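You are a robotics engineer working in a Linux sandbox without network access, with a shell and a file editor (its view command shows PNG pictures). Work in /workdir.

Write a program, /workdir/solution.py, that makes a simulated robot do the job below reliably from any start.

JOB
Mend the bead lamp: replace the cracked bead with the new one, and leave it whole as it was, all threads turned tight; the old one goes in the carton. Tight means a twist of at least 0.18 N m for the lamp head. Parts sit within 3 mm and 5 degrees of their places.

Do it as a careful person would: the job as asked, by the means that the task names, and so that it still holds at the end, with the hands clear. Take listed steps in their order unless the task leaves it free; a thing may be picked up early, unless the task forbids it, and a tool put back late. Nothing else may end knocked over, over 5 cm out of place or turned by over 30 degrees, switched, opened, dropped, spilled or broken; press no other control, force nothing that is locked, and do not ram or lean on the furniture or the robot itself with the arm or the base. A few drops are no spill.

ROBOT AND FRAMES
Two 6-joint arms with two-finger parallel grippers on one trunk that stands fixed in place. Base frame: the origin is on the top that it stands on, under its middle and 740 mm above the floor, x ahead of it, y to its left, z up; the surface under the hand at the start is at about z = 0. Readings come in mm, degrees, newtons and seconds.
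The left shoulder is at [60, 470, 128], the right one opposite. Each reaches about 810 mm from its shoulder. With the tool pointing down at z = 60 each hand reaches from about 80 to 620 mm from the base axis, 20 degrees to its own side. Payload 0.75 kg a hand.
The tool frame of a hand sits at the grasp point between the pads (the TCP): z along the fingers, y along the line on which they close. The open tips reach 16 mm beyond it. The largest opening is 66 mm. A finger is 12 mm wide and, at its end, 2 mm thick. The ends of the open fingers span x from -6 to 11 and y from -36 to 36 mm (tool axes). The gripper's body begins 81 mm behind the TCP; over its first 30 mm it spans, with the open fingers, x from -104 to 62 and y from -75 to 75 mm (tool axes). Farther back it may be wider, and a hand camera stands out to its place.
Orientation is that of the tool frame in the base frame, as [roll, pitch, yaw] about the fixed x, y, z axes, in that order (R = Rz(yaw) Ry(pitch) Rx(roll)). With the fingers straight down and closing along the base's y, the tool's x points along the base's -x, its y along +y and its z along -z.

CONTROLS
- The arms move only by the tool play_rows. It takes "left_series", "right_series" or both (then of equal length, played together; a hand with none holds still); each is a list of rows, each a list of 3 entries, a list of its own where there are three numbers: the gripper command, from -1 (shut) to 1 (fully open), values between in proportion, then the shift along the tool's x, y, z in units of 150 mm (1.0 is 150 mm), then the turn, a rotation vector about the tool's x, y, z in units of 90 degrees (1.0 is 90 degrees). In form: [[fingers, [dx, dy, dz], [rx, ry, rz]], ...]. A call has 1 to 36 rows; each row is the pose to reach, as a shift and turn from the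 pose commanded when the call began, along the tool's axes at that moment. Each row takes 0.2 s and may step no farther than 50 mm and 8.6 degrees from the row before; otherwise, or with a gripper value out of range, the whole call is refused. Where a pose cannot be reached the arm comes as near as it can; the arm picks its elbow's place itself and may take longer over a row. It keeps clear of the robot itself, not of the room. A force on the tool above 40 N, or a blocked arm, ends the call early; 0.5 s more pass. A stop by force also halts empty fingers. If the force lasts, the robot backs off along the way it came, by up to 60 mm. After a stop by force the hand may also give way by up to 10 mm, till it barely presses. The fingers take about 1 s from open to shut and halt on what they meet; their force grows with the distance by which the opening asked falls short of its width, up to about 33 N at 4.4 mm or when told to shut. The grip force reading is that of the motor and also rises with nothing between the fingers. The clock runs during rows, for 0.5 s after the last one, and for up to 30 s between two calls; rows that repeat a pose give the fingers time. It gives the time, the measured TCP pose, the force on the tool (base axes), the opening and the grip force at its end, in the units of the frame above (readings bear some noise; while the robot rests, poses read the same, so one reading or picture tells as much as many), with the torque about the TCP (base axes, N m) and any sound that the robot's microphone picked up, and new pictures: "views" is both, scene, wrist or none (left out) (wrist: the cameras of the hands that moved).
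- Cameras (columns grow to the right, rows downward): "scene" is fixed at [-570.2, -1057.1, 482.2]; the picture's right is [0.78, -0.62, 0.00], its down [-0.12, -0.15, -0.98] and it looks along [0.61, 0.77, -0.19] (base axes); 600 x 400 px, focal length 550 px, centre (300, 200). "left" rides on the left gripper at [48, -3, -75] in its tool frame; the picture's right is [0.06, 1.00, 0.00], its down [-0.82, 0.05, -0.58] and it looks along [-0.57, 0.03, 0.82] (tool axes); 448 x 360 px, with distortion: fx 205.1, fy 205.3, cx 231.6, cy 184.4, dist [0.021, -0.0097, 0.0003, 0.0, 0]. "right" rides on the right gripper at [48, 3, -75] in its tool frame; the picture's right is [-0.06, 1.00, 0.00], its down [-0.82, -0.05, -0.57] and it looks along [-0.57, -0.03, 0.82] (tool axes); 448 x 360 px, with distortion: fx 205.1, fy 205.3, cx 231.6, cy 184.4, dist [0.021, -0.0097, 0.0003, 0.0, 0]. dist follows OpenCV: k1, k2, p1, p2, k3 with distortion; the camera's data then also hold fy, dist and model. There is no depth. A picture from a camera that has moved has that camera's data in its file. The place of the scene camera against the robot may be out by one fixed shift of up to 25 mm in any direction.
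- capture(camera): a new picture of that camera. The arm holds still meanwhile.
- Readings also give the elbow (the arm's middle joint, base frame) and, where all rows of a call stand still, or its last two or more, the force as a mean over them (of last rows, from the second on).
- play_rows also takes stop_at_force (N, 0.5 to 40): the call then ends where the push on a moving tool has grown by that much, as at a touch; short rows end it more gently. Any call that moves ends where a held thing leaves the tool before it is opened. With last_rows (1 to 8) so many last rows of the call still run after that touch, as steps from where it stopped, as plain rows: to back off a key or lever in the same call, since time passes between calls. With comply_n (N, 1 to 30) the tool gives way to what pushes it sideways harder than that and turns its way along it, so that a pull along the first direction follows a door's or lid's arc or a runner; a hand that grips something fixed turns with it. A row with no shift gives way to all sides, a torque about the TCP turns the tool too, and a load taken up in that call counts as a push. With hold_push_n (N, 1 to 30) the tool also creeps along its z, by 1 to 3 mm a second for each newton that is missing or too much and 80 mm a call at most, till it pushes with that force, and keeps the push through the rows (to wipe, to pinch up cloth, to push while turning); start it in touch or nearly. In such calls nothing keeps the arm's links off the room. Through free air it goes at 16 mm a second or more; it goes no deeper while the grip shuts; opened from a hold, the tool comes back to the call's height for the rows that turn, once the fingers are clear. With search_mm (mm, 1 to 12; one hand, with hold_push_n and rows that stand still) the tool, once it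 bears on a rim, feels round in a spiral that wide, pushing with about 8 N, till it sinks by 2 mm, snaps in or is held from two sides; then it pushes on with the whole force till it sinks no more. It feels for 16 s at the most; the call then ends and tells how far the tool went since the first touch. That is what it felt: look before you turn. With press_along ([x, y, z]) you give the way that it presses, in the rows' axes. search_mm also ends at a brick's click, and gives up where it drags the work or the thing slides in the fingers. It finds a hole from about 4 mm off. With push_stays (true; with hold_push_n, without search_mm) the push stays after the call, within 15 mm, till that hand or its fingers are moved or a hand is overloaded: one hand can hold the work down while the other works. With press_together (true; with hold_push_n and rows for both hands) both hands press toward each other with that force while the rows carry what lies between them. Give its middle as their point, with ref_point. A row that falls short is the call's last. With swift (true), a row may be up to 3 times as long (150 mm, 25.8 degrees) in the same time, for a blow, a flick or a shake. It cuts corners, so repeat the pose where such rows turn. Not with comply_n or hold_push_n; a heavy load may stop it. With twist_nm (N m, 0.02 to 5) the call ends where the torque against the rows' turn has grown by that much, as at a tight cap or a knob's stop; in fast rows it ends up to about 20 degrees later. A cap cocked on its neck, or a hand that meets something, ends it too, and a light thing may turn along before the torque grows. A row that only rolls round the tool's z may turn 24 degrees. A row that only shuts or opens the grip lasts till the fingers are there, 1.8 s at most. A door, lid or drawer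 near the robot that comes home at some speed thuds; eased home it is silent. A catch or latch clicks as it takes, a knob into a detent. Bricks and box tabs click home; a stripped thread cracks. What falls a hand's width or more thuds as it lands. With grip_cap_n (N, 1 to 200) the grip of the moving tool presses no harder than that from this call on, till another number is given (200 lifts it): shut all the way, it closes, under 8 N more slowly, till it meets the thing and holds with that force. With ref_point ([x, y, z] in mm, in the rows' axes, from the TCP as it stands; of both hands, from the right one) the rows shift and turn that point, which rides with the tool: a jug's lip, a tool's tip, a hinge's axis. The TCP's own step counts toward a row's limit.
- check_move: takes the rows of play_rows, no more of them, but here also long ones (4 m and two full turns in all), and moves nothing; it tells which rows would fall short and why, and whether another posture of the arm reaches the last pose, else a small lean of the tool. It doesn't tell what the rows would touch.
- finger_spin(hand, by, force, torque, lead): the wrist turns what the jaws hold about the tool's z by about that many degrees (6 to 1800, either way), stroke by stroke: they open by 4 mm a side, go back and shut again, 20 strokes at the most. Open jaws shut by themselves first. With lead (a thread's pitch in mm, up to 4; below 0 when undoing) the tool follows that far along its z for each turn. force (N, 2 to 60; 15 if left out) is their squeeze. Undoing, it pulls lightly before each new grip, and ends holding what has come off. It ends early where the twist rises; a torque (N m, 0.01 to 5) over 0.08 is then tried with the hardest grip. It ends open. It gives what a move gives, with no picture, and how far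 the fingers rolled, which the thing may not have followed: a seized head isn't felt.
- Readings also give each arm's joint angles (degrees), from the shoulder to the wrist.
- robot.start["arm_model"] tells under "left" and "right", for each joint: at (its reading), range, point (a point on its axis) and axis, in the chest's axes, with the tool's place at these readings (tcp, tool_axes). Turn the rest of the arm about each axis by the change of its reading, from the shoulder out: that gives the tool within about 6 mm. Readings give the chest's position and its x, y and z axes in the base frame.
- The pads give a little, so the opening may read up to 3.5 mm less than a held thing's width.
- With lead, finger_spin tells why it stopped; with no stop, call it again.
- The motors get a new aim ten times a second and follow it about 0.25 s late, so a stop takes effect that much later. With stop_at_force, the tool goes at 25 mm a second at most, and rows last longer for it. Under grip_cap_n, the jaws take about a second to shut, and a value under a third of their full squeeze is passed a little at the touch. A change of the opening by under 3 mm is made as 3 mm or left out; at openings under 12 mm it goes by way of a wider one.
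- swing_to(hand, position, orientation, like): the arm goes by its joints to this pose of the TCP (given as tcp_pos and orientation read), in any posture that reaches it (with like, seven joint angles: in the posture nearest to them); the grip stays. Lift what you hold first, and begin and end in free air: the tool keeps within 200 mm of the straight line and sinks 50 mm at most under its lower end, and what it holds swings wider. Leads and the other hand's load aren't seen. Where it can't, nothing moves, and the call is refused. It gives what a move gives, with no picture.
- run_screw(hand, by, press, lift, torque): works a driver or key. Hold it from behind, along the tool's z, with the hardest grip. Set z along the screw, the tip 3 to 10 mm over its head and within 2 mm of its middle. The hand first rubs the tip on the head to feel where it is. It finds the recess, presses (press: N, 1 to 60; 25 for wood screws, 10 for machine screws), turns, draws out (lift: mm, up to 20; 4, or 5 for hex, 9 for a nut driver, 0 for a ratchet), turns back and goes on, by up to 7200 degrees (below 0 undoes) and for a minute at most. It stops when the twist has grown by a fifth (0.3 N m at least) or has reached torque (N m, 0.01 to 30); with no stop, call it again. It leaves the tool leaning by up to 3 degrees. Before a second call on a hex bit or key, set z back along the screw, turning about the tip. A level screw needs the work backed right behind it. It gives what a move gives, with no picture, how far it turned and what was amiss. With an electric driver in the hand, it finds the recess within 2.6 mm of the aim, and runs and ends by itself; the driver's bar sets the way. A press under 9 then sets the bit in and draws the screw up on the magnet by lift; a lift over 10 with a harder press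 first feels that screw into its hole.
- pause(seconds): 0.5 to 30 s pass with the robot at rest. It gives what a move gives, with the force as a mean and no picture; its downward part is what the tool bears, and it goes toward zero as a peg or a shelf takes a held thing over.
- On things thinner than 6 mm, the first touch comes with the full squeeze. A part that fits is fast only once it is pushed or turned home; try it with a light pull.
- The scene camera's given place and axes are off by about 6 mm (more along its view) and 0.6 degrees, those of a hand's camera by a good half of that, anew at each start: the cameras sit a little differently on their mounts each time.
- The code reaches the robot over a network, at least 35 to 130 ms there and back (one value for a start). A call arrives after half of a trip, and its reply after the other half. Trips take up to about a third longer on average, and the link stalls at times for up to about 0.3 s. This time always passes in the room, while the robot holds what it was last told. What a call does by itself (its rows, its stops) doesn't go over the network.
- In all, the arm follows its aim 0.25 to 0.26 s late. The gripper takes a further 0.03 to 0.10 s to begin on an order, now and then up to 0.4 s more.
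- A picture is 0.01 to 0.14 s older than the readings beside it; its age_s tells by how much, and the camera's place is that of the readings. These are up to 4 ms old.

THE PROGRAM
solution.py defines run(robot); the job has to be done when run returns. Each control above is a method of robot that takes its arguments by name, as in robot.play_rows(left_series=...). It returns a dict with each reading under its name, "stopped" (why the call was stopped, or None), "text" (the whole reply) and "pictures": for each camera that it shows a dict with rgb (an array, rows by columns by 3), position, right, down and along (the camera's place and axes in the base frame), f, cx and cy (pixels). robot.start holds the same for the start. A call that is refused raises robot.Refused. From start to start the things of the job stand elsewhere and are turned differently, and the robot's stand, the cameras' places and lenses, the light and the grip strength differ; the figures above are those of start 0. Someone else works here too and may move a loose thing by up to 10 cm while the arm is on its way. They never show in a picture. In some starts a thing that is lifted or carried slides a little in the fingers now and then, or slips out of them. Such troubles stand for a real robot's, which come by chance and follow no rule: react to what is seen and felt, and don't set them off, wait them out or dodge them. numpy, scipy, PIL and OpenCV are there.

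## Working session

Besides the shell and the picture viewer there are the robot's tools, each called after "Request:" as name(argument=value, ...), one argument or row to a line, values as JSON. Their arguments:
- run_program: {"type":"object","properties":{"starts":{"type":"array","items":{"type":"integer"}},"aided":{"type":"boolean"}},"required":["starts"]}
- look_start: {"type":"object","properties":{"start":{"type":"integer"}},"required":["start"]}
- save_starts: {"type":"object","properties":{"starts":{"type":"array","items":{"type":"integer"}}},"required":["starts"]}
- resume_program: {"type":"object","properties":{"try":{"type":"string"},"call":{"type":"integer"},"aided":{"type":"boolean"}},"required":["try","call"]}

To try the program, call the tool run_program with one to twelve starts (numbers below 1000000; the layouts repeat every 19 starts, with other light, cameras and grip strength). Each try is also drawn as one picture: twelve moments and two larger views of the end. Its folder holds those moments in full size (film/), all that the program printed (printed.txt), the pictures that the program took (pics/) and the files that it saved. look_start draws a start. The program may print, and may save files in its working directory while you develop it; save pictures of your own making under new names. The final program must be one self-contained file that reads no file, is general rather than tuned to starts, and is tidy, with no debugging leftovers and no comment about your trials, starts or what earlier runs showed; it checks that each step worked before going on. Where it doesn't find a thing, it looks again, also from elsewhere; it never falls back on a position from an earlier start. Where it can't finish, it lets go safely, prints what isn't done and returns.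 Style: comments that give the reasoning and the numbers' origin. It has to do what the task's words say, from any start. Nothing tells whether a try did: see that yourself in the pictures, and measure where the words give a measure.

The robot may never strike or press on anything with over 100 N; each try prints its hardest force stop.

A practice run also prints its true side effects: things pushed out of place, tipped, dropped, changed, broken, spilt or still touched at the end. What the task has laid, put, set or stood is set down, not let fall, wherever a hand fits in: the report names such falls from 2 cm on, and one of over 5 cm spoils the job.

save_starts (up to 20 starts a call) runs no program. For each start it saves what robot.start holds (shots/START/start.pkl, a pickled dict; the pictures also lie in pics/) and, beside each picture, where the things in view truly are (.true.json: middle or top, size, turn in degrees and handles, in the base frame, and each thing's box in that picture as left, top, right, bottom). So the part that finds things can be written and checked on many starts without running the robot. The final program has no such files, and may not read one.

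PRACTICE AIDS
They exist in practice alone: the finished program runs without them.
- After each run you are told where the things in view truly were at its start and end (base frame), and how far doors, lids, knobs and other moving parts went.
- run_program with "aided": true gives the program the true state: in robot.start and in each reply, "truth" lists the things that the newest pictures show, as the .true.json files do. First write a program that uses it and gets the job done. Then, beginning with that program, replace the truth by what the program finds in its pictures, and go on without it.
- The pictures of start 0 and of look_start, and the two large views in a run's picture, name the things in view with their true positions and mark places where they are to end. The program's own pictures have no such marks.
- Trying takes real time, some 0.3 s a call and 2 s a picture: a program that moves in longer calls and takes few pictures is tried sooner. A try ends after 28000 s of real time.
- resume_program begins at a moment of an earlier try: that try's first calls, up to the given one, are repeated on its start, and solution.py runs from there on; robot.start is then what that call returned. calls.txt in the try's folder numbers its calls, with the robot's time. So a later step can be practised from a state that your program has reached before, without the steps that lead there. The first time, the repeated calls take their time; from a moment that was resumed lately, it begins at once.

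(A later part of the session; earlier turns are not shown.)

View /workdir/viz/scenes0.png

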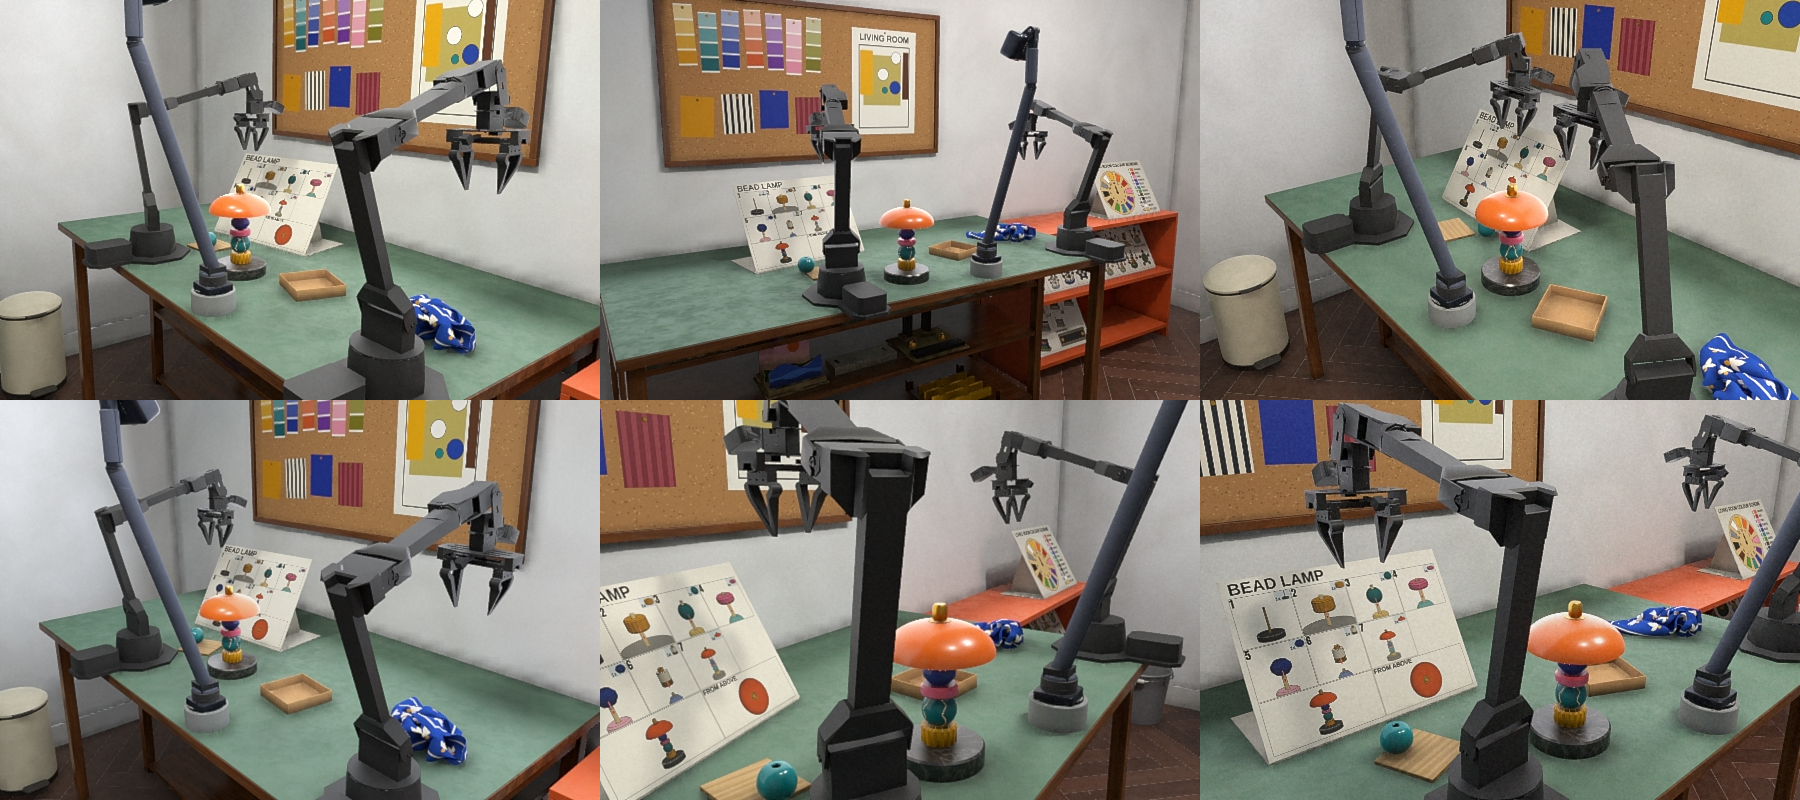

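View /workdir/viz/scenes6.png

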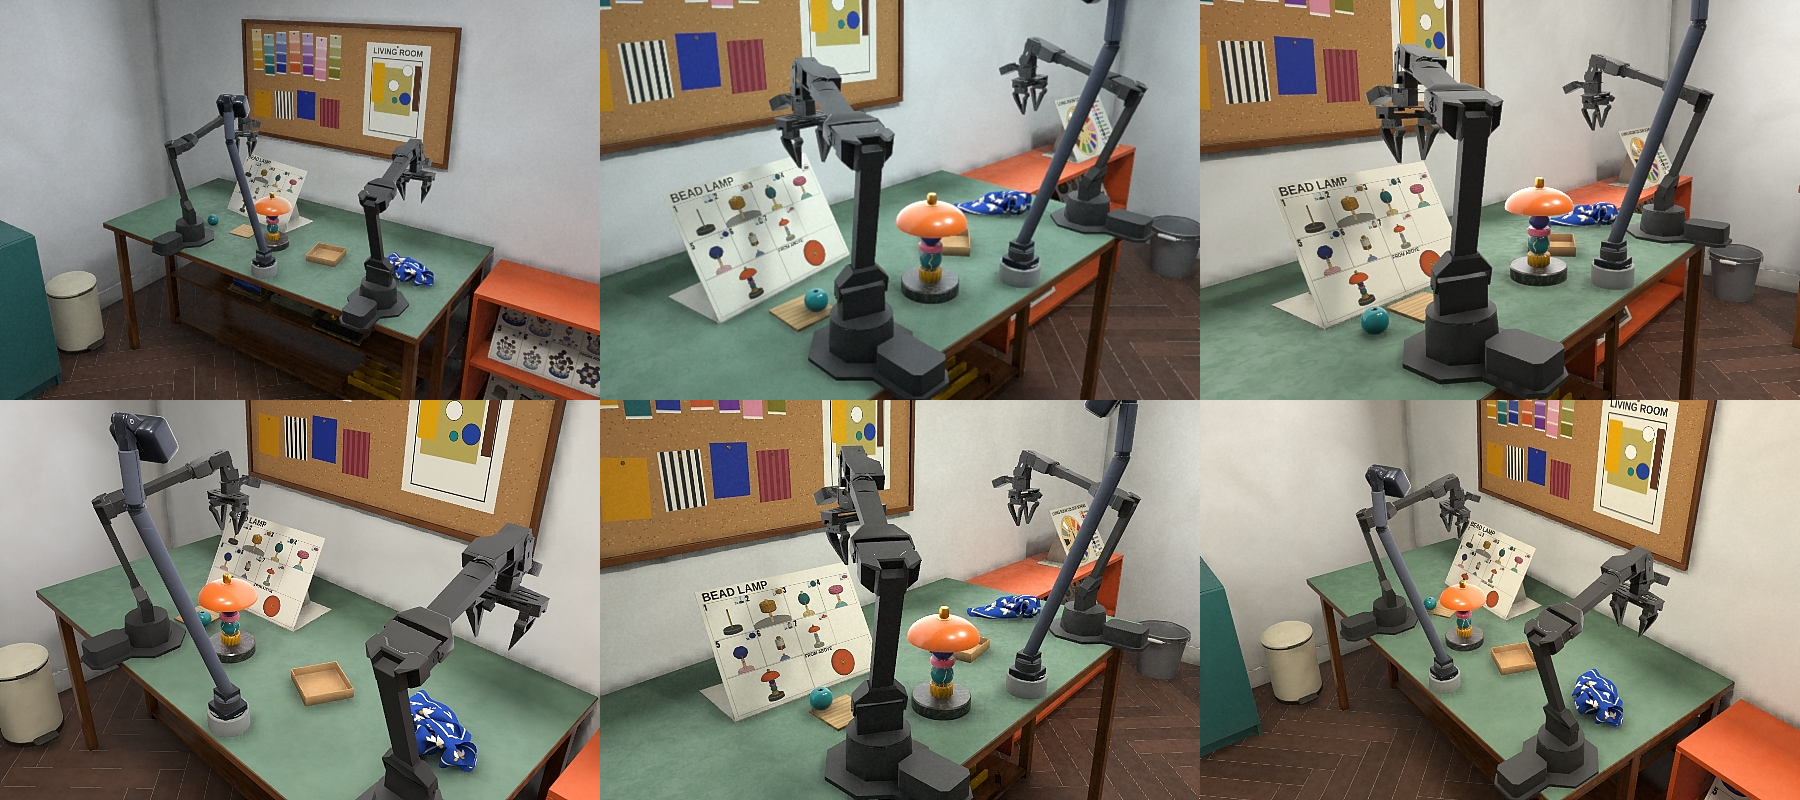

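View /workdir/viz/scenes12.png

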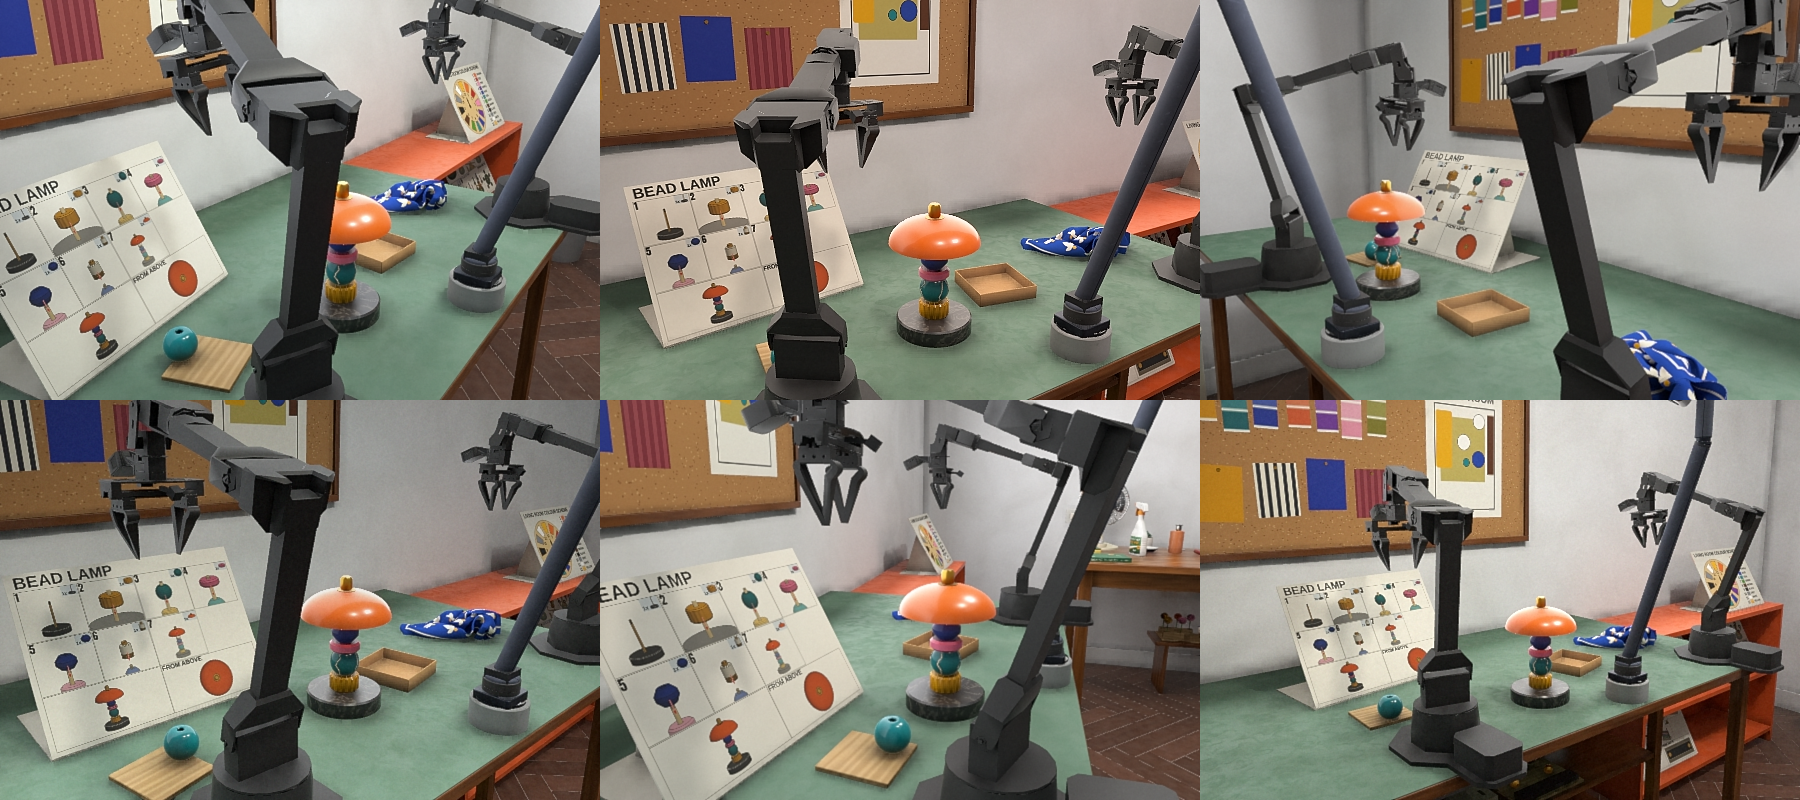

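```bash
cd /workdir; python3 -c "
from PIL import Image
a=Image.open('shots/5/pics/000_scene.png').crop((10,140,290,390)).resize((1120,1000),Image.LANCZOS)
b=Image.open('shots/4/pics/000_scene.png').crop((280,180,420,400)).resize((636,1000),Image.LANCZOS)
W=Image.new('RGB',(1756,1000)); W.paste(a,(0,0)); W.paste(b,(1120,0)); W.save('viz/z.png')
"
```

```text
(no output)
```

View /workdir/viz/z.png

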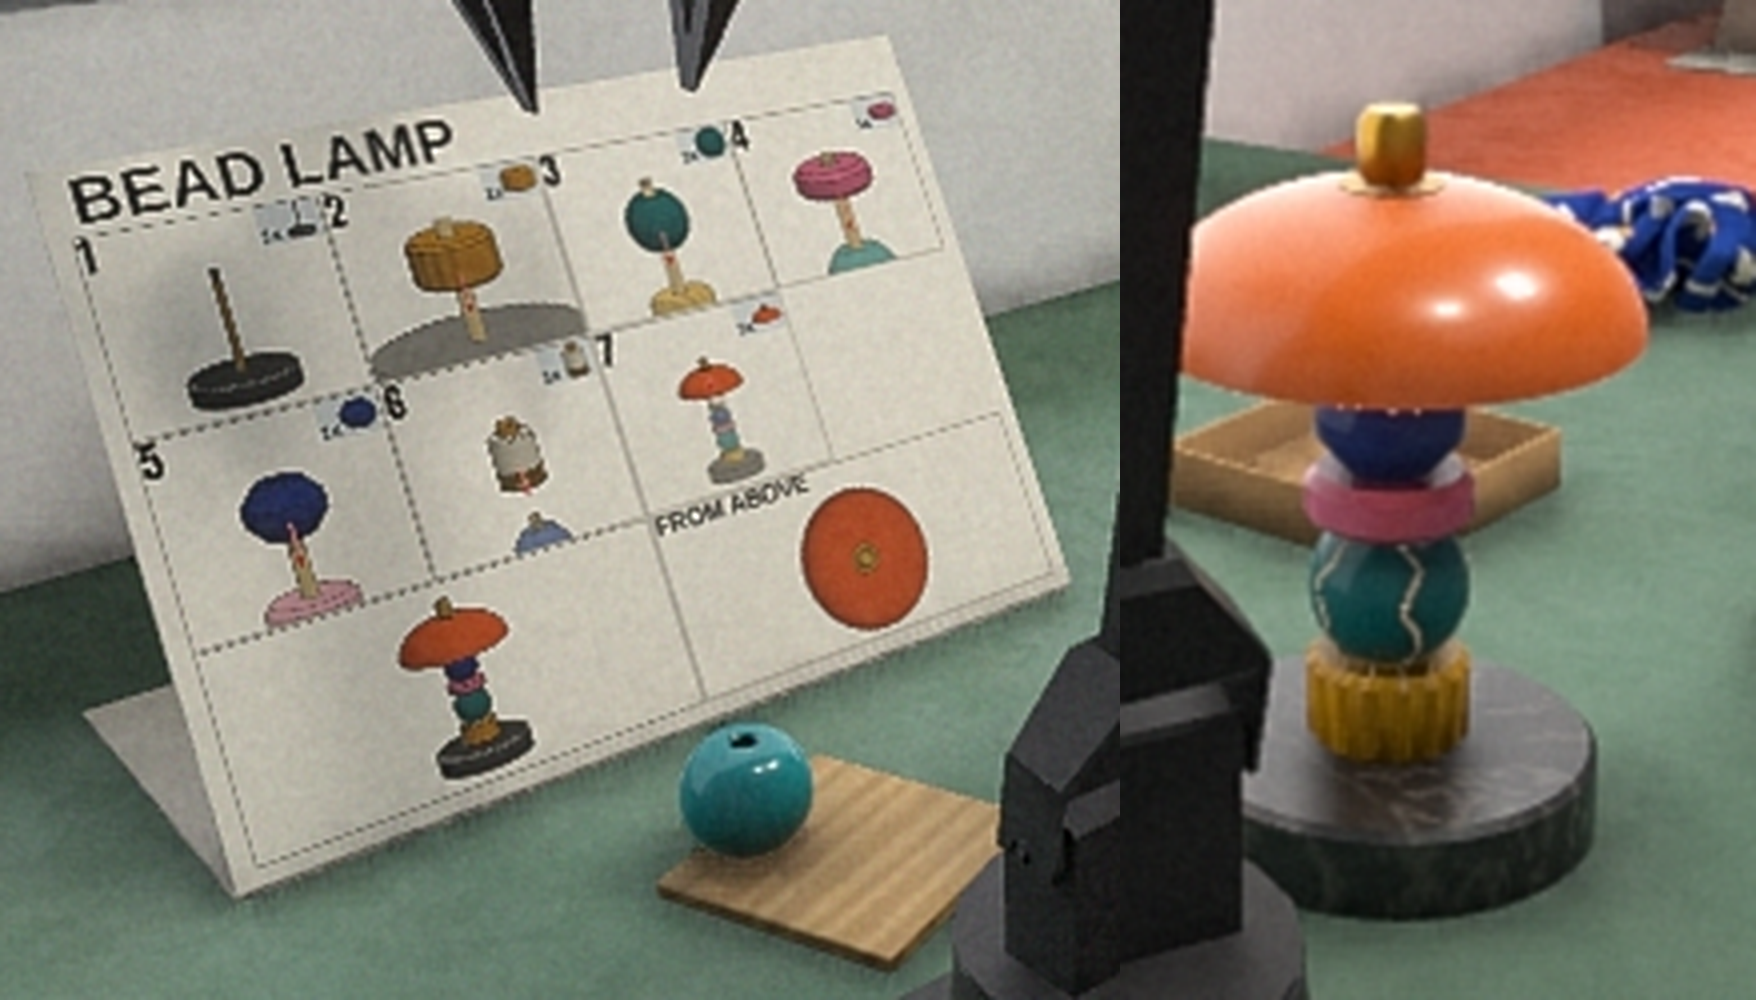

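```bash
cd /workdir; python3 -c "
import json
for s in (2,6,8):
    d=json.load(open(f'shots/{s}/pics/000_scene.true.json'))
    print([t for t in d['things'] if t['name']=='bead'])
"
mkdir -p dev; cat > dev/base0.py <<'EOF'
import numpy as np, pickle, time, os
from scipy.spatial.transform import Rotation as Rot
LOG=[]
def rpy(o): return Rot.from_euler('xyz',o,degrees=True).as_matrix()
def down(yaw,tilt=0.0):
    # fingers down, camera behind (toward -heading); tilt leans fingers toward heading
    return Rot.from_euler('z',yaw,degrees=True).as_matrix()@Rot.from_euler('y',-tilt,degrees=True).as_matrix()@np.diag([-1.,1,-1])
class Bot:
    def __init__(s,robot):
        s.r=robot; s.last=robot.start; s.grip={'left':1.0,'right':1.0}; s.n=0
        LOG.append(('start',{},dict(robot.start)))
    def call(s,name,tag='',**k):
        t=time.time()
        r=getattr(s.r,name)(**k); s.n+=1
        LOG.append((name+':'+tag,k,dict(r)))
        if 'left_tcp_pos' in r: s.last=r
        return r
    def pose(s,h): return np.array(s.last[h+'_tcp_pos'],float), rpy(s.last[h+'_orientation'])
    def rel(s,h,dp,dR=None,grip=None,step=25,astep=6,hold=1,tag='',**k):
        p,R=s.pose(h)
        d=R.T@np.array(dp,float)
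        rv=np.zeros(3) if dR is None else R.T@Rot.from_matrix(dR).as_rotvec(degrees=True)
        n=int(max(1,np.ceil(np.linalg.norm(d)/step),np.ceil(np.linalg.norm(rv)/astep)))
        n=min(n,36-hold)
        if grip is not None: s.grip[h]=grip
        rows=[[s.grip[h],list(d*min(i,n)/n/150),list(rv*min(i,n)/n/90)] for i in range(1,n+1+hold)]
        return s.call('play_rows',tag,**{h+'_series':rows},**k)
    def goto(s,h,p,R=None,it=1,**k):
        for i in range(it):
            p0,R0=s.pose(h)
            r=s.rel(h,np.array(p,float)-p0,None if R is None else R@R0.T,**k)
            p0,R0=s.pose(h)
            print(' goto',h,np.round(p,1),'err',np.round(p0-p,1),'rot',None if R is None else np.round(Rot.from_matrix(R0@R.T).as_rotvec(degrees=True),2),'F',r[h+'_wrist_force'],r['stopped'])
        return r
    def pic(s,c,tag=''):
        return s.call('capture',tag,camera=c)
def save():
    pickle.dump(LOG,open('log.pkl','wb'))
def thing(r,name):
    T=r['truth']; T=T['things'] if isinstance(T,dict) else T
    for t in T:
        if t['name']==name: return t
EOF
cat > dev/e1.py <<'EOF'
def run(robot):
    b=Bot(robot)
    try:
        print(os.getcwd()); print(robot.start['truth'])
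        L=np.array(thing(robot.start,'lamp foot')['centre'][:2])
        S=np.array([60,470.])
        head=np.degrees(np.arctan2(*(L-S)[::-1])); u=(L-S)/np.linalg.norm(L-S)
        t=time.time()
        b.goto('left',[*(L-u*120),330],down(head),it=3)
        r=b.pic('left'); print(r['text']); print(r.keys()); print(time.time()-t)
        b.goto('left',[*(L-u*60),310],down(head),it=2); b.pic('left')
        b.goto('left',[*L,310],down(head),it=2); b.pic('left')
        b.goto('left',[*L,280],down(head),it=3); b.pic('left'); b.pic('scene')
        print(time.time()-t)
        # small steps
        for d in [(2,0,0)]*4+[(-2,0,0)]*4+[(0,2,0)]*4+[(0,-2,0)]*4+[(0,0,2)]*4+[(0,0,-2)]*4:
            p0,_=b.pose('left'); r=b.rel('left',d); p1,_=b.pose('left')
            print(d,np.round(p1-p0,1),r['left_joint angles'],r['left_wrist_force'])
        print(time.time()-t)
        # right camera
        SR=np.array([60,-470.]); v=(L-SR)/np.linalg.norm(L-SR); hr=np.degrees(np.arctan2(v[1],v[0]))
        b.goto('right',[*(L-v*300),300],down(hr,20),it=1)
        b.goto('right',[*(L-v*200),180],down(hr,45),it=2); b.pic('right'); b.pic('scene')
        print(time.time()-t)
    finally: save()
EOF
cat dev/base0.py dev/e1.py > solution.py
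```

```text
[{'name': 'bead', 'centre': [277.0, 238.0, 26.0], 'size': [54.0, 51.0, 46.0], 'yaw': -126.0, 'tilt': 83, 'foot_top_z': [-14.0, 65.0], 'box': [278, 222, 296, 237]}]
[{'name': 'bead', 'centre': [222.0, 487.0, 26.0], 'size': [54.0, 51.0, 46.0], 'yaw': -148.0, 'tilt': 69, 'foot_top_z': [-6.0, 58.0], 'box': [207, 215, 219, 226]}]
[{'name': 'bead', 'centre': [246.0, 508.0, 23.0], 'size': [54.0, 51.0, 46.0], 'yaw': -150.0, 'tilt': 180, 'foot_top_z': [0.0, 46.0], 'box': [160, 306, 189, 335]}]
```

Request:
run_program(
  starts=[0],
  aided=true,
)

```text
start 0: the program ran to its end; ended at 43 s after 44 calls; force stops 0; side effects: none; picture: runs/002_start0/film.png
truly, at the start (base frame, mm): lamp foot middle [182.0, 175.0, 85.0], turned -80.0 degrees; yellow drum middle [182.0, 175.0, 45.0], turned -80.0 degrees; bead middle [217.0, 417.0, 31.0], turned 26.0 degrees; pink disc middle [182.0, 175.0, 115.0], turned -80.0 degrees; blue spindle middle [182.0, 175.0, 141.0], turned -80.0 degrees; dome shade middle [182.0, 175.0, 208.0], turned -80.0 degrees; cracked bead middle [182.0, 175.0, 83.0], turned -80.0 degrees; scrap tray top [256.0, -40.0, 4.0], turned -108.0 degrees; leaflet middle [472.0, 408.0, 133.0], turned -80.0 degrees; scarf middle [307.0, -371.0, 25.0], its own corners [[291.0, -389.0, 6.0], [272.0, -489.0, 36.0], [252.0, -434.0, 53.0], [410.0, -254.0, 1.0]], 25% lying open; small board middle [238.0, 436.0, 4.0], turned -85.0 degrees
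truly, at the end (base frame, mm): lamp foot middle [182.0, 175.0, 85.0], turned -80.0 degrees; yellow drum middle [182.0, 175.0, 45.0], turned -80.0 degrees; bead middle [217.0, 417.0, 31.0], turned 26.0 degrees; pink disc middle [182.0, 175.0, 115.0], turned -80.0 degrees; blue spindle middle [182.0, 175.0, 141.0], turned -80.0 degrees; dome shade middle [182.0, 175.0, 208.0], turned -80.0 degrees; lamp head middle [182.0, 175.0, 186.0], turned -80.0 degrees; cracked bead middle [182.0, 175.0, 83.0], turned -80.0 degrees; scrap tray top [256.0, -40.0, 4.0], turned -108.0 degrees; carton middle [256.0, -40.0, 14.0], turned -108.0 degrees; small board middle [238.0, 436.0, 4.0], turned -85.0 degrees; leaflet middle [472.0, 408.0, 133.0], turned -80.0 degrees; scarf middle [307.0, -371.0, 25.0], its own corners [[291.0, -389.0, 6.0], [272.0, -489.0, 36.0], [252.0, -434.0, 53.0], [410.0, -254.0, 1.0]], 25% lying open
goto left [182. 175. 280.] err [ 0.4 -0.2 -0.7] rot [ 0.   -0.    0.03] F [-0.3, -3.0, 1.5] None
16.14531397819519
(2, 0, 0) [1.9 1.1 0. ] [67.1, -6.9, 0.0, 88.1, 0.0, 98.9, -0.1] [0.5, -2.9, 0.1]
(2, 0, 0) [1.7 0.5 0.1] [66.8, -6.9, 0.0, 88.1, 0.0, 98.9, -0.4] [-0.3, -2.9, -0.3]
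(2, 0, 0) [1.3 0.9 0.4] [66.5, -6.9, 0.0, 88.1, 0.0, 98.9, -0.7] [-0.1, 0.0, -2.0]
(2, 0, 0) [1.4 0.4 0.1] [66.2, -7.0, 0.0, 88.0, 0.0, 98.9, -1.0] [-1.0, -1.2, -2.0]
(-2, 0, 0) [0.  0.  0.2] [66.2, -7.0, 0.0, 88.0, 0.0, 98.9, -1.0] [0.7, -0.1, -1.7]
(-2, 0, 0) [-1.  -0.4  0.5] [66.4, -7.0, 0.0, 88.0, 0.1, 98.9, -0.7] [0.5, -2.0, 1.3]
(-2, 0, 0) [-1.9 -0.9 -0.1] [66.8, -7.0, 0.0, 88.0, 0.1, 98.9, -0.4] [1.5, -3.2, 0.5]
(-2, 0, 0) [-1.8 -0.5  0.2] [67.1, -7.0, 0.0, 88.0, 0.1, 98.9, -0.1] [1.6, -2.0, 0.1]
(0, 2, 0) [-0.4  1.3 -0.2] [67.1, -7.3, 0.0, 88.3, 0.1, 98.9, -0.1] [3.1, -4.6, 2.0]
(0, 2, 0) [-0.9  1.8 -0.3] [67.1, -7.7, 0.0, 88.7, 0.1, 98.9, -0.1] [1.7, -5.1, 2.2]
(0, 2, 0) [-0.5  1.7  0.5] [67.1, -8.0, 0.0, 89.0, 0.1, 98.9, -0.2] [1.1, -4.9, 2.5]
(0, 2, 0) [ 0.9  2.4 -0.8] [66.8, -8.3, 0.0, 89.4, 0.1, 98.9, -0.4] [1.4, -4.2, 2.1]
(0, -2, 0) [-0.1  0.1  0.1] [66.8, -8.3, 0.0, 89.4, 0.1, 98.9, -0.4] [0.9, -2.7, 0.9]
(0, -2, 0) [ 0.  -0.1  0.3] [66.8, -8.3, 0.0, 89.4, 0.1, 98.9, -0.4] [-0.1, 0.4, -1.5]
(0, -2, 0) [-1.  -0.9  1.2] [67.0, -8.3, 0.0, 89.2, 0.1, 98.9, -0.2] [0.4, 1.1, -2.5]
(0, -2, 0) [-0.1 -1.2  2. ] [67.1, -8.3, 0.0, 88.8, 0.1, 98.9, -0.1] [-0.8, 2.4, -1.9]
(0, 0, 2) [-0.5 -1.   2.5] [67.2, -8.3, 0.0, 88.3, 0.1, 99.1, 0.0] [-1.7, 3.1, -3.2]
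(0, 0, 2) [0.1 0.1 1.9] [67.2, -8.3, 0.0, 87.9, 0.1, 99.3, 0.0] [-0.4, 2.6, -3.0]
(0, 0, 2) [-0.1  0.5  2.7] [67.2, -8.3, 0.0, 87.4, 0.1, 99.8, 0.0] [-0.9, 2.3, -3.4]
(0, 0, 2) [-0.2  0.2  1.9] [67.2, -8.3, 0.0, 87.0, 0.1, 100.2, 0.0] [-1.0, 2.7, -2.3]
(0, 0, -2) [ 0.  -0.1  0.1] [67.2, -8.3, 0.0, 87.0, 0.1, 100.2, 0.0] [0.5, -0.5, 1.0]
(0, 0, -2) [ 0.1 -0.4 -0.2] [67.2, -8.3, 0.0, 87.0, 0.1, 100.0, 0.0] [-0.1, -0.6, 1.5]
(0, 0, -2) [ 0.3 -0.7 -2.8] [67.2, -8.3, 0.0, 87.6, 0.1, 99.5, 0.0] [0.2, -0.5, 2.3]
(0, 0, -2) [ 0.1 -0.1 -2.5] [67.2, -8.3, 0.0, 88.1, 0.1, 99.1, 0.0] [1.1, -1.7, 1.8]
35.785444259643555
 goto right [ 126.2 -119.8  300. ] err [-0.7 -4.  -3.4] rot [-0.91 -0.5  -0.22] F [-1.3, -3.1, -1.9] None
 goto right [144.8 -21.5 180. ] err [-1.  4.  5.] rot [ 0.38 -0.14  0.14] F [-0.4, -0.2, 1.6] None
 goto right [144.8 -21.5 180. ] err [-0.6  0.6 -1.3] rot [-0.21 -0.03  0.24] F [-0.7, 0.4, 2.0] None
43.62231087684631
```

```bash
cd /workdir; ls -R runs/002_start0 | head -50; head -c 5000 runs/002_start0/printed.txt | tail -c 3000; head runs/002_start0/calls.txt; head -1 runs/002_start0/printed.txt
cat > dev/mont.py <<'EOF'
import sys,glob
from PIL import Image, ImageDraw
def mont(files,out,cols=3,scale=1.0):
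    ims=[Image.open(f).convert('RGB') for f in files]
    w=int(max(i.width for i in ims)*scale); h=int(max(i.height for i in ims)*scale)
    rows=(len(ims)+cols-1)//cols
    W=Image.new('RGB',(w*cols,h*rows))
    for k,(i,f) in enumerate(zip(ims,files)):
        i=i.resize((int(i.width*scale),int(i.height*scale)),Image.LANCZOS)
        ImageDraw.Draw(i).text((3,3),f.split('/')[-1],fill=(255,255,0))
        W.paste(i,((k%cols)*w,(k//cols)*h))
    W.save(out)
if __name__=='__main__':
    mont(sys.argv[4:],sys.argv[1],int(sys.argv[2]),float(sys.argv[3]))
EOF
python3 dev/mont.py viz/m.png 3 1.0 runs/002_start0/pics/*.png
```

```text
runs/002_start0:
calls.txt
film
film.png
log.pkl
pics
printed.txt
solution.py

runs/002_start0/film:
00_0s.png
01_5s.png
02_11s.png
03_13s.png
04_19s.png
05_25s.png
06_25s.png
07_31s.png
08_36s.png
09_42s.png
10_43s.png
11_43s.png

runs/002_start0/pics:
000_left.json
000_left.png
000_right.json
000_right.png
000_scene.json
000_scene.png
005_left.json
005_left.png
008_left.json
008_left.png
011_left.json
011_left.png
016_left.json
016_left.png
017_scene.json
017_scene.png
050_right.json
050_right.png
051_scene.json
051_scene.png
n', 'truth', 'pictures'])
6.192525625228882
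 goto left [159.1 230.4 310. ] err [-2.5  6.5  4.5] rot [-0.41 -0.06 -0.07] F [-1.3, 2.2, -3.0] None
 goto left [159.1 230.4 310. ] err [ 0.9 -0.4  0.3] rot [-0.24 -0.21 -0.07] F [-1.1, 3.8, -2.4] None
 goto left [182. 175. 310.] err [-0.1 -2.1  0. ] rot [-0.32 -0.02  0.33] F [-2.1, 4.5, -3.0] None
 goto left [182. 175. 310.] err [-0.1 -1.8  0.2] rot [ 0.09  0.04 -0.17] F [-1.0, 1.8, -1.9] None
 goto left [182. 175. 280.] err [ 1.1 -3.2 -5.9] rot [ 1.39  0.57 -0.27] F [1.1, -4.7, 2.1] None
 goto left [182. 175. 280.] err [ 0.4 -0.3 -0.8] rot [ 0.   -0.    0.03] F [1.4, -4.5, 2.1] None
 goto left [182. 175. 280.] err [ 0.4 -0.2 -0.7] rot [ 0.   -0.    0.03] F [-0.3, -3.0, 1.5] None
16.14531397819519
(2, 0, 0) [1.9 1.1 0. ] [67.1, -6.9, 0.0, 88.1, 0.0, 98.9, -0.1] [0.5, -2.9, 0.1]
(2, 0, 0) [1.7 0.5 0.1] [66.8, -6.9, 0.0, 88.1, 0.0, 98.9, -0.4] [-0.3, -2.9, -0.3]
(2, 0, 0) [1.3 0.9 0.4] [66.5, -6.9, 0.0, 88.1, 0.0, 98.9, -0.7] [-0.1, 0.0, -2.0]
(2, 0, 0) [1.4 0.4 0.1] [66.2, -7.0, 0.0, 88.0, 0.0, 98.9, -1.0] [-1.0, -1.2, -2.0]
(-2, 0, 0) [0.  0.  0.2] [66.2, -7.0, 0.0, 88.0, 0.0, 98.9, -1.0] [0.7, -0.1, -1.7]
(-2, 0, 0) [-1.  -0.4  0.5] [66.4, -7.0, 0.0, 88.0, 0.1, 98.9, -0.7] [0.5, -2.0, 1.3]
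(-2, 0, 0) [-1.9 -0.9 -0.1] [66.8, -7.0, 0.0, 88.0, 0.1, 98.9, -0.4] [1.5, -3.2, 0.5]
(-2, 0, 0) [-1.8 -0.5  0.2] [67.1, -7.0, 0.0, 88.0, 0.1, 98.9, -0.1] [1.6, -2.0, 0.1]
(0, 2, 0) [-0.4  1.3 -0.2] [67.1, -7.3, 0.0, 88.3, 0.1, 98.9, -0.1] [3.1, -4.6, 2.0]
(0, 2, 0) [-0.9  1.8 -0.3] [67.1, -7.7, 0.0, 88.7, 0.1, 98.9, -0.1] [1.7, -5.1, 2.2]
(0, 2, 0) [-0.5  1.7  0.5] [67.1, -8.0, 0.0, 89.0, 0.1, 98.9, -0.2] [1.1, -4.9, 2.5]
(0, 2, 0) [ 0.9  2.4 -0.8] [66.8, -8.3, 0.0, 89.4, 0.1, 98.9, -0.4] [1.4, -4.2, 2.1]
(0, -2, 0) [-0.1  0.1  0.1] [66.8, -8.3, 0.0, 89.4, 0.1, 98.9, -0.4] [0.9, -2.7, 0.9]
(0, -2, 0) [ 0.  -0.1  0.3] [66.8, -8.3, 0.0, 89.4, 0.1, 98.9, -0.4] [-0.1, 0.4, -1.5]
(0, -2, 0) [-1.  -0.9  1.2] [67.0, -8.3, 0.0, 89.2, 0.1, 98.9, -0.2] [0.4, 1.1, -2.5]
(0, -2, 0) [-0.1 -1.2  2. ] [67.1, -8.3, 0.0, 88.8, 0.1, 98.9, -0.1] [-0.8, 2.4, -1.9]
(0, 0, 2) [-0.5 -1.   2.5] [67.2, -8.3, 0.0, 88.3, 0.1, 99.1, 0.0] [-1.7, 3.1, -3.2]
(0, 0, 2) [0.1 0.1 1.9] [67.2, -8.3, 0.0, 87.9, 0.1, 99.3, 0.0] [-0.4, 2.6, -3.0]
(0, 0, 2) [-0.1  0.5  2.7] [67.2, -8.3, 0.0, 87.4, 0.1, 99.8, 0.0] [-0.9, 2.3, -3.4]
(0, 0, 2) [-0.2  0.2  1.9] [67.2, -8.3, 0.0, 87.0, 0.1, 100.2, 0.0] [-1.0, 2.7, -2.3]
(0, 0, -2) [ 0.  -0.1  0.1] [67.2, -8.3, 0.0, 87.0, 0.1, 100.2, 0.0] [0.5, -0.5, 1.0]
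(0, 0, -2) [ 0.1 -0.4 -0.2] [67.2, -8.3, 0.0, 87.0, 0.1, 100.0, 0.0] [-0.1, -0.6, 1.5]
(0, 0, -2) [ 0.3 -0.7 -2.8] [67.2, -8.3, 0.0, 87.6, 0.1, 99.5, 0.0] [0.2, -0.5, 2.3]
(0, 0, -2) [ 0.1 -0.1 -2.5] [67.2, -8.3, 0.0, 88.1, 0.1, 99.1, 0.0] [1.1, -1.7, 1.8]
35.785444259643555
 goto right [ 126.2 -119.8  300. ] err [-0.7 -4.  -3.4] rot [-0.91 -0.5  -0.22] F [-1.3, -3.1, -1.9] None
 goto right [144.8 -21.5 180. ] err [-1.  4.  5.] rot [ 0.38 -0.14  0.14] F [-0.41 3.4 s play_rows
2 4.3 s play_rows
3 5.3 s play_rows
4 5.3 s capture
5 6.7 s play_rows
6 7.6 s play_rows
7 7.7 s capture
8 9.1 s play_rows
9 10.1 s play_rows
10 10.2 s capture
/workdir/runs/002_start0
```

View /workdir/viz/m.png

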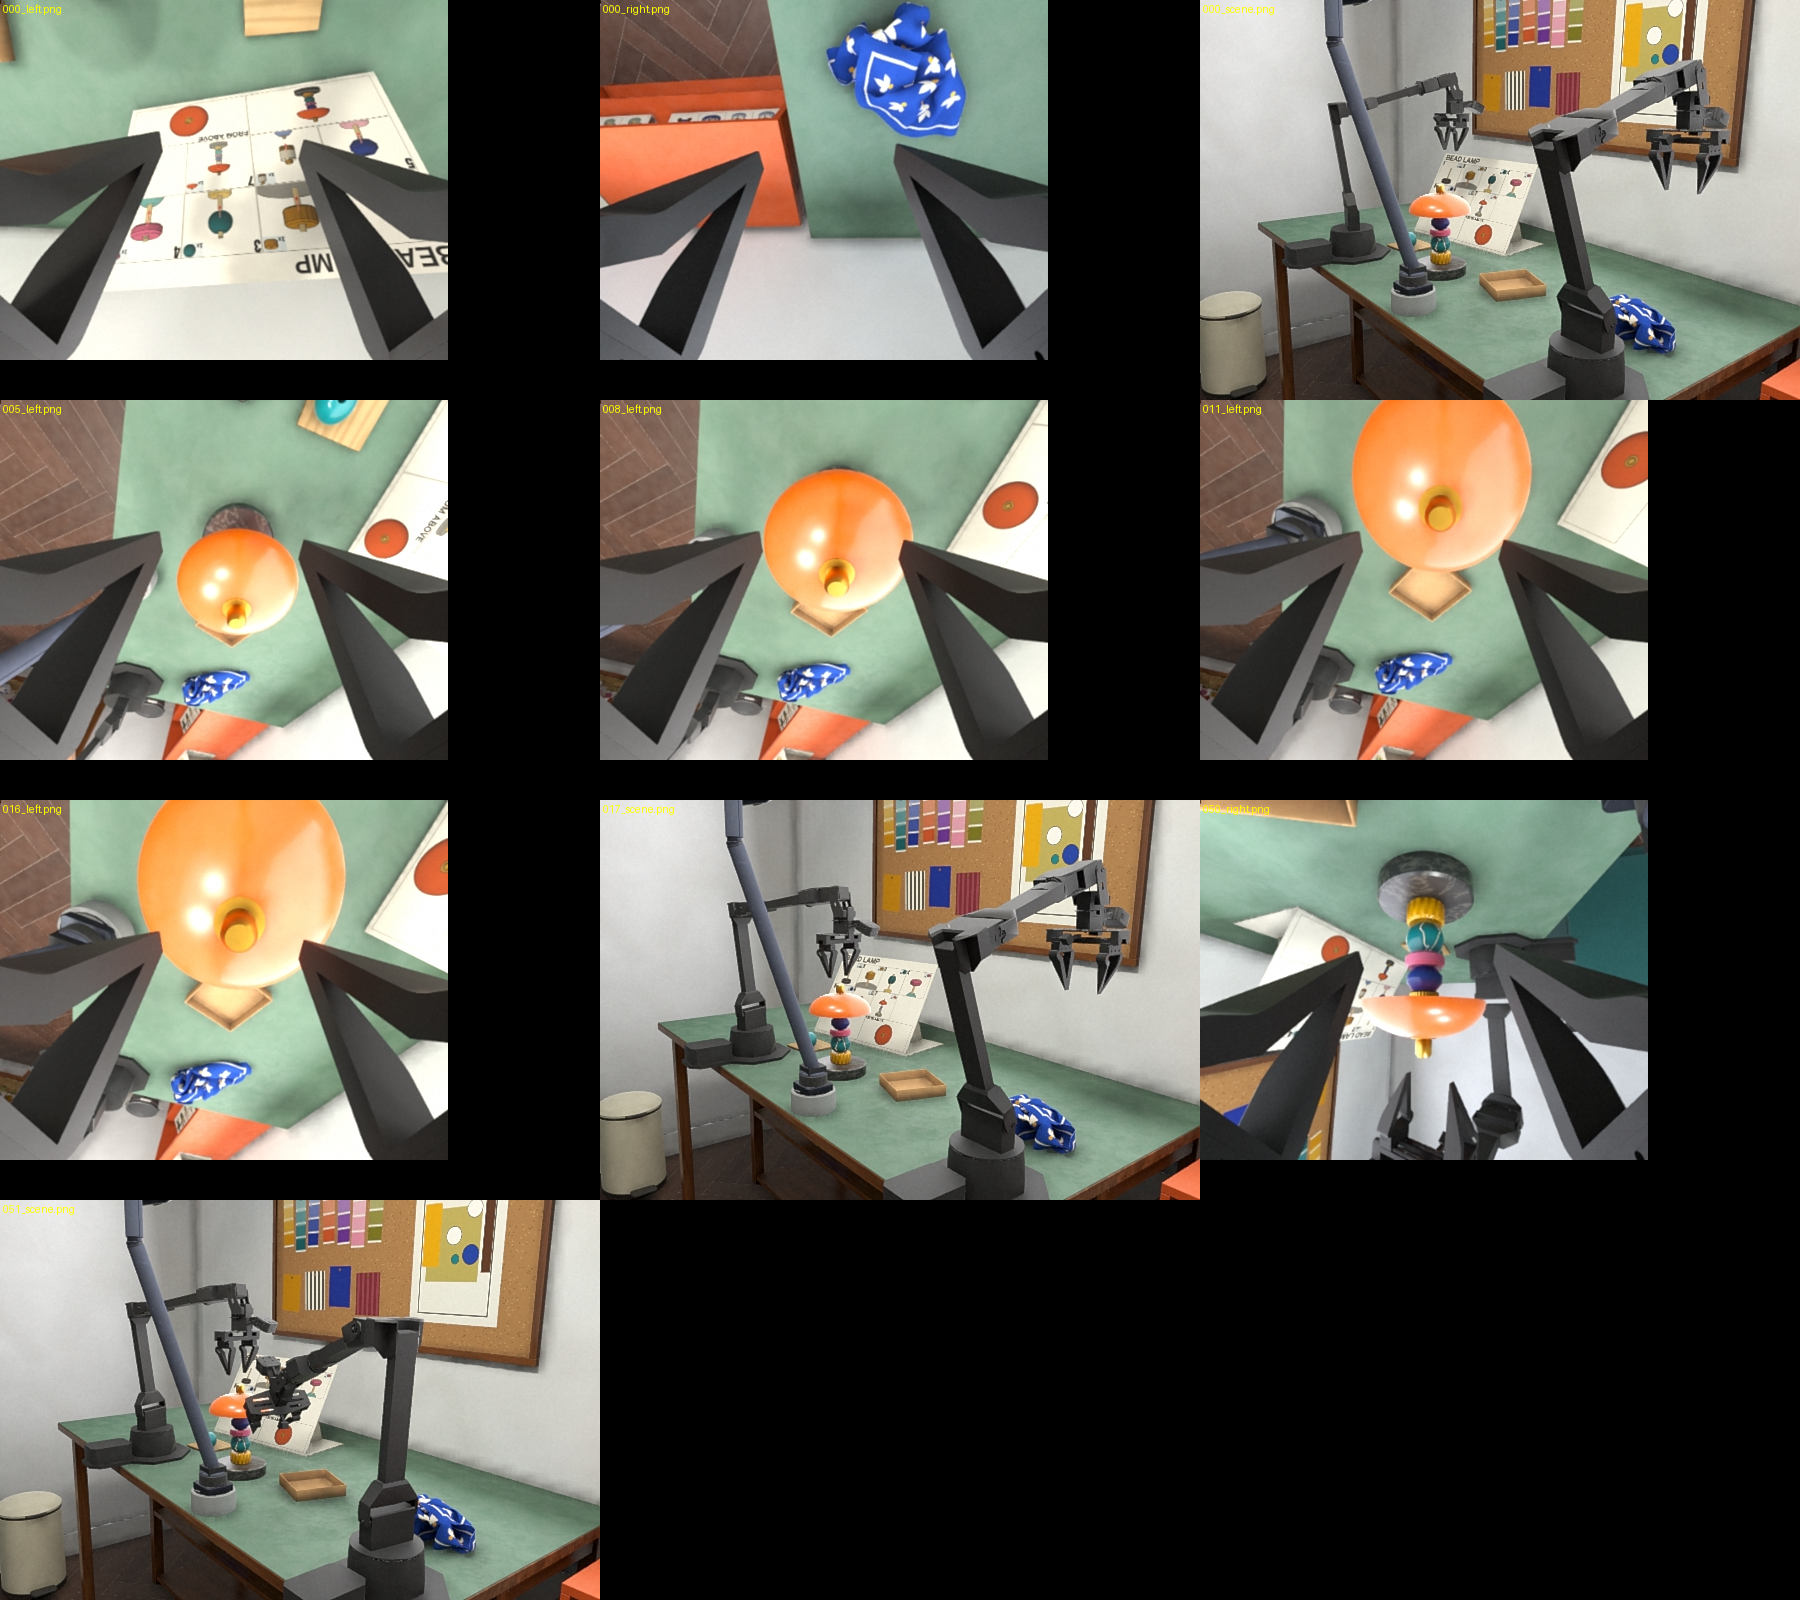

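```bash
cd /workdir; cat > dev/vt.py <<'EOF'
import numpy as np, cv2, pickle
from scipy.spatial.transform import Rotation as Rot
def camR(p): return np.array([p['right'],p['down'],p['along']],float).T
def proj(p,X,R=None,t=None):
    R=camR(p) if R is None else R; t=np.array(p['position']) if t is None else t
    c=(np.atleast_2d(X)-t)@R; x=c[:,:2]/c[:,2:]
    if 'dist' in p:
        k1,k2,p1,p2,k3=p['dist']; r2=(x**2).sum(1,keepdims=True)
        a,b=x[:,:1],x[:,1:]
        x=x*(1+k1*r2+k2*r2**2+k3*r2**3)+np.hstack([2*p1*a*b+p2*(r2+2*a*a),p1*(r2+2*b*b)+2*p2*a*b])
    return x*[p['f'],p.get('fy',p['f'])]+[p['cx'],p['cy']]
def circ(c,r,z,n=90):
    a=np.linspace(0,2*np.pi,n); return np.c_[c[0]+r*np.cos(a),c[1]+r*np.sin(a),np.full(n,z)]
def load(run): return pickle.load(open(f'/workdir/runs/{run}/log.pkl','rb'))
def up(p,s=2): return cv2.resize(p['rgb'][:,:,::-1],None,fx=s,fy=s,interpolation=cv2.INTER_CUBIC)
def draw(im,uv,s=2,col=(255,0,255)):
    cv2.polylines(im,[np.round(((uv+0.5)*s-0.5)*8).astype(np.int32)],False,col,1,cv2.LINE_AA,3)
def grid(ims,cols):
    h=max(i.shape[0] for i in ims); w=max(i.shape[1] for i in ims); rows=(len(ims)+cols-1)//cols
    W=np.zeros((h*rows,w*cols,3),np.uint8)
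    for k,i in enumerate(ims): W[(k//cols)*h:(k//cols)*h+i.shape[0],(k%cols)*w:(k%cols)*w+i.shape[1]]=i
    return W
EOF
cat > /tmp/a.py <<'EOF'
import sys; sys.path.insert(0,'/workdir/dev')
from vt import *
L=load('002_start0'); ims=[]
for n,k,r in L[1:]:
    for c,p in r.get('pictures',{}).items():
        if c=='scene': continue
        im=up(p)
        for rr,z in [(70,0),(70,30),(82,172),(10,244),(27,83),(28,115)]: draw(im,proj(p,circ((182,175),rr,z)))
        ims.append(im)
cv2.imwrite('/workdir/viz/m.png',grid([ims[i] for i in (0,2,3,4)],2))
print(L[4][2]['text']); print(L[4][2].keys()); print(L[3][2]['text']);print(L[-1][2]['truth'])
EOF
python3 /tmp/a.py
```

```text
taken
dict_keys(['stopped', 'text', 'taken', 'truth', 'pictures'])
clock: 5.3
left_tcp_pos: [136.4, 286.3, 329.2]
left_orientation: [-179.9, -0.1, 112.4]
left_wrist_force: [-0.5, -1.8, -1.2]
left_wrist_torque: [-0.08, -0.05, 0.02]
left_width: 66.0
left_grasp_force: 0.1
left_joint angles: [67.4, -26.6, 0.0, 95.9, 0.1, 110.9, -0.2]
left_elbow: [29.0, 545.0, 422.9]
right_tcp_pos: [300.6, -469.5, 326.4]
right_orientation: [179.9, -0.3, -180.0]
right_wrist_force: [0.2, 0.3, 0.1]
right_wrist_torque: [-0.04, 0.06, 0.04]
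right_width: 66.0
right_grasp_force: 0.1
right_joint angles: [0.0, -19.3, 0.0, 90.7, 0.1, 108.9, 0.0]
right_elbow: [16.9, -470.0, 431.1]
left joints allow a turn about the tool's z of: [170.0, -170.0]
chest position: [-0.0, -0.2, 128.0]
chest axes: [[1.0, 0.0, 0.0], [0.0, 1.0, 0.0], [0.0, 0.0, 1.0]]
[{'name': 'lamp foot', 'centre': [182.0, 175.0, 85.0], 'size': [140.0, 140.0, 170.0], 'yaw': -80.0, 'tilt': 0, 'foot_top_z': [0.0, 170.0]}, {'name': 'yellow drum', 'centre': [182.0, 175.0, 45.0], 'size': [54.0, 51.0, 30.0], 'yaw': -80.0, 'tilt': 0, 'foot_top_z': [30.0, 60.0]}, {'name': 'bead', 'centre': [217.0, 417.0, 31.0], 'size': [54.0, 51.0, 46.0], 'yaw': 26.0, 'tilt': 0, 'foot_top_z': [8.0, 54.0]}, {'name': 'pink disc', 'centre': [182.0, 175.0, 115.0], 'size': [56.0, 53.0, 18.0], 'yaw': -80.0, 'tilt': 0, 'foot_top_z': [106.0, 124.0]}, {'name': 'blue spindle', 'centre': [182.0, 175.0, 141.0], 'size': [50.0, 48.0, 34.0], 'yaw': -80.0, 'tilt': 0, 'foot_top_z': [124.0, 158.0]}, {'name': 'dome shade', 'centre': [182.0, 175.0, 208.0], 'size': [164.0, 164.0, 72.0], 'yaw': -80.0, 'tilt': 0, 'foot_top_z': [172.0, 244.0]}, {'name': 'lamp head', 'centre': [182.0, 175.0, 186.0], 'size': [40.0, 40.0, 57.0], 'yaw': -80.0, 'tilt': 0, 'foot_top_z': [158.0, 215.0]}, {'name': 'cracked bead', 'centre': [182.0, 175.0, 83.0], 'size': [54.0, 51.0, 46.0], 'yaw': -80.0, 'tilt': 0, 'foot_top_z': [60.0, 106.0]}, {'name': 'scrap tray', 'top': [256.0, -40.0, 4.0], 'size': [124.0, 124.0], 'yaw': -108.0}, {'name': 'carton', 'centre': [256.0, -40.0, 14.0], 'size': [130.0, 130.0, 28.0], 'yaw': -108.0, 'tilt': 0, 'foot_top_z': [0.0, 28.0]}, {'name': 'small board', 'centre': [238.0, 436.0, 4.0], 'size': [110.0, 110.0, 8.0], 'yaw': -85.0, 'tilt': 0, 'foot_top_z': [0.0, 8.0]}, {'name': 'leaflet', 'centre':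 [472.0, 408.0, 133.0], 'size': [420.0, 193.0, 265.0], 'yaw': -80.0, 'tilt': 0, 'foot_top_z': [0.0, 265.0]}, {'name': 'scarf', 'centre': [307.0, -371.0, 25.0], 'corners': [[223.0, -371.0, 22.0], [270.0, -489.0, 23.0], [427.0, -328.0, 5.0], [400.0, -245.0, 1.0]], 'top_z': 65.0, 'own_corners': [[291.0, -389.0, 6.0], [272.0, -489.0, 36.0], [252.0, -434.0, 53.0], [410.0, -254.0, 1.0]], 'lies_open': 0.25}]
```

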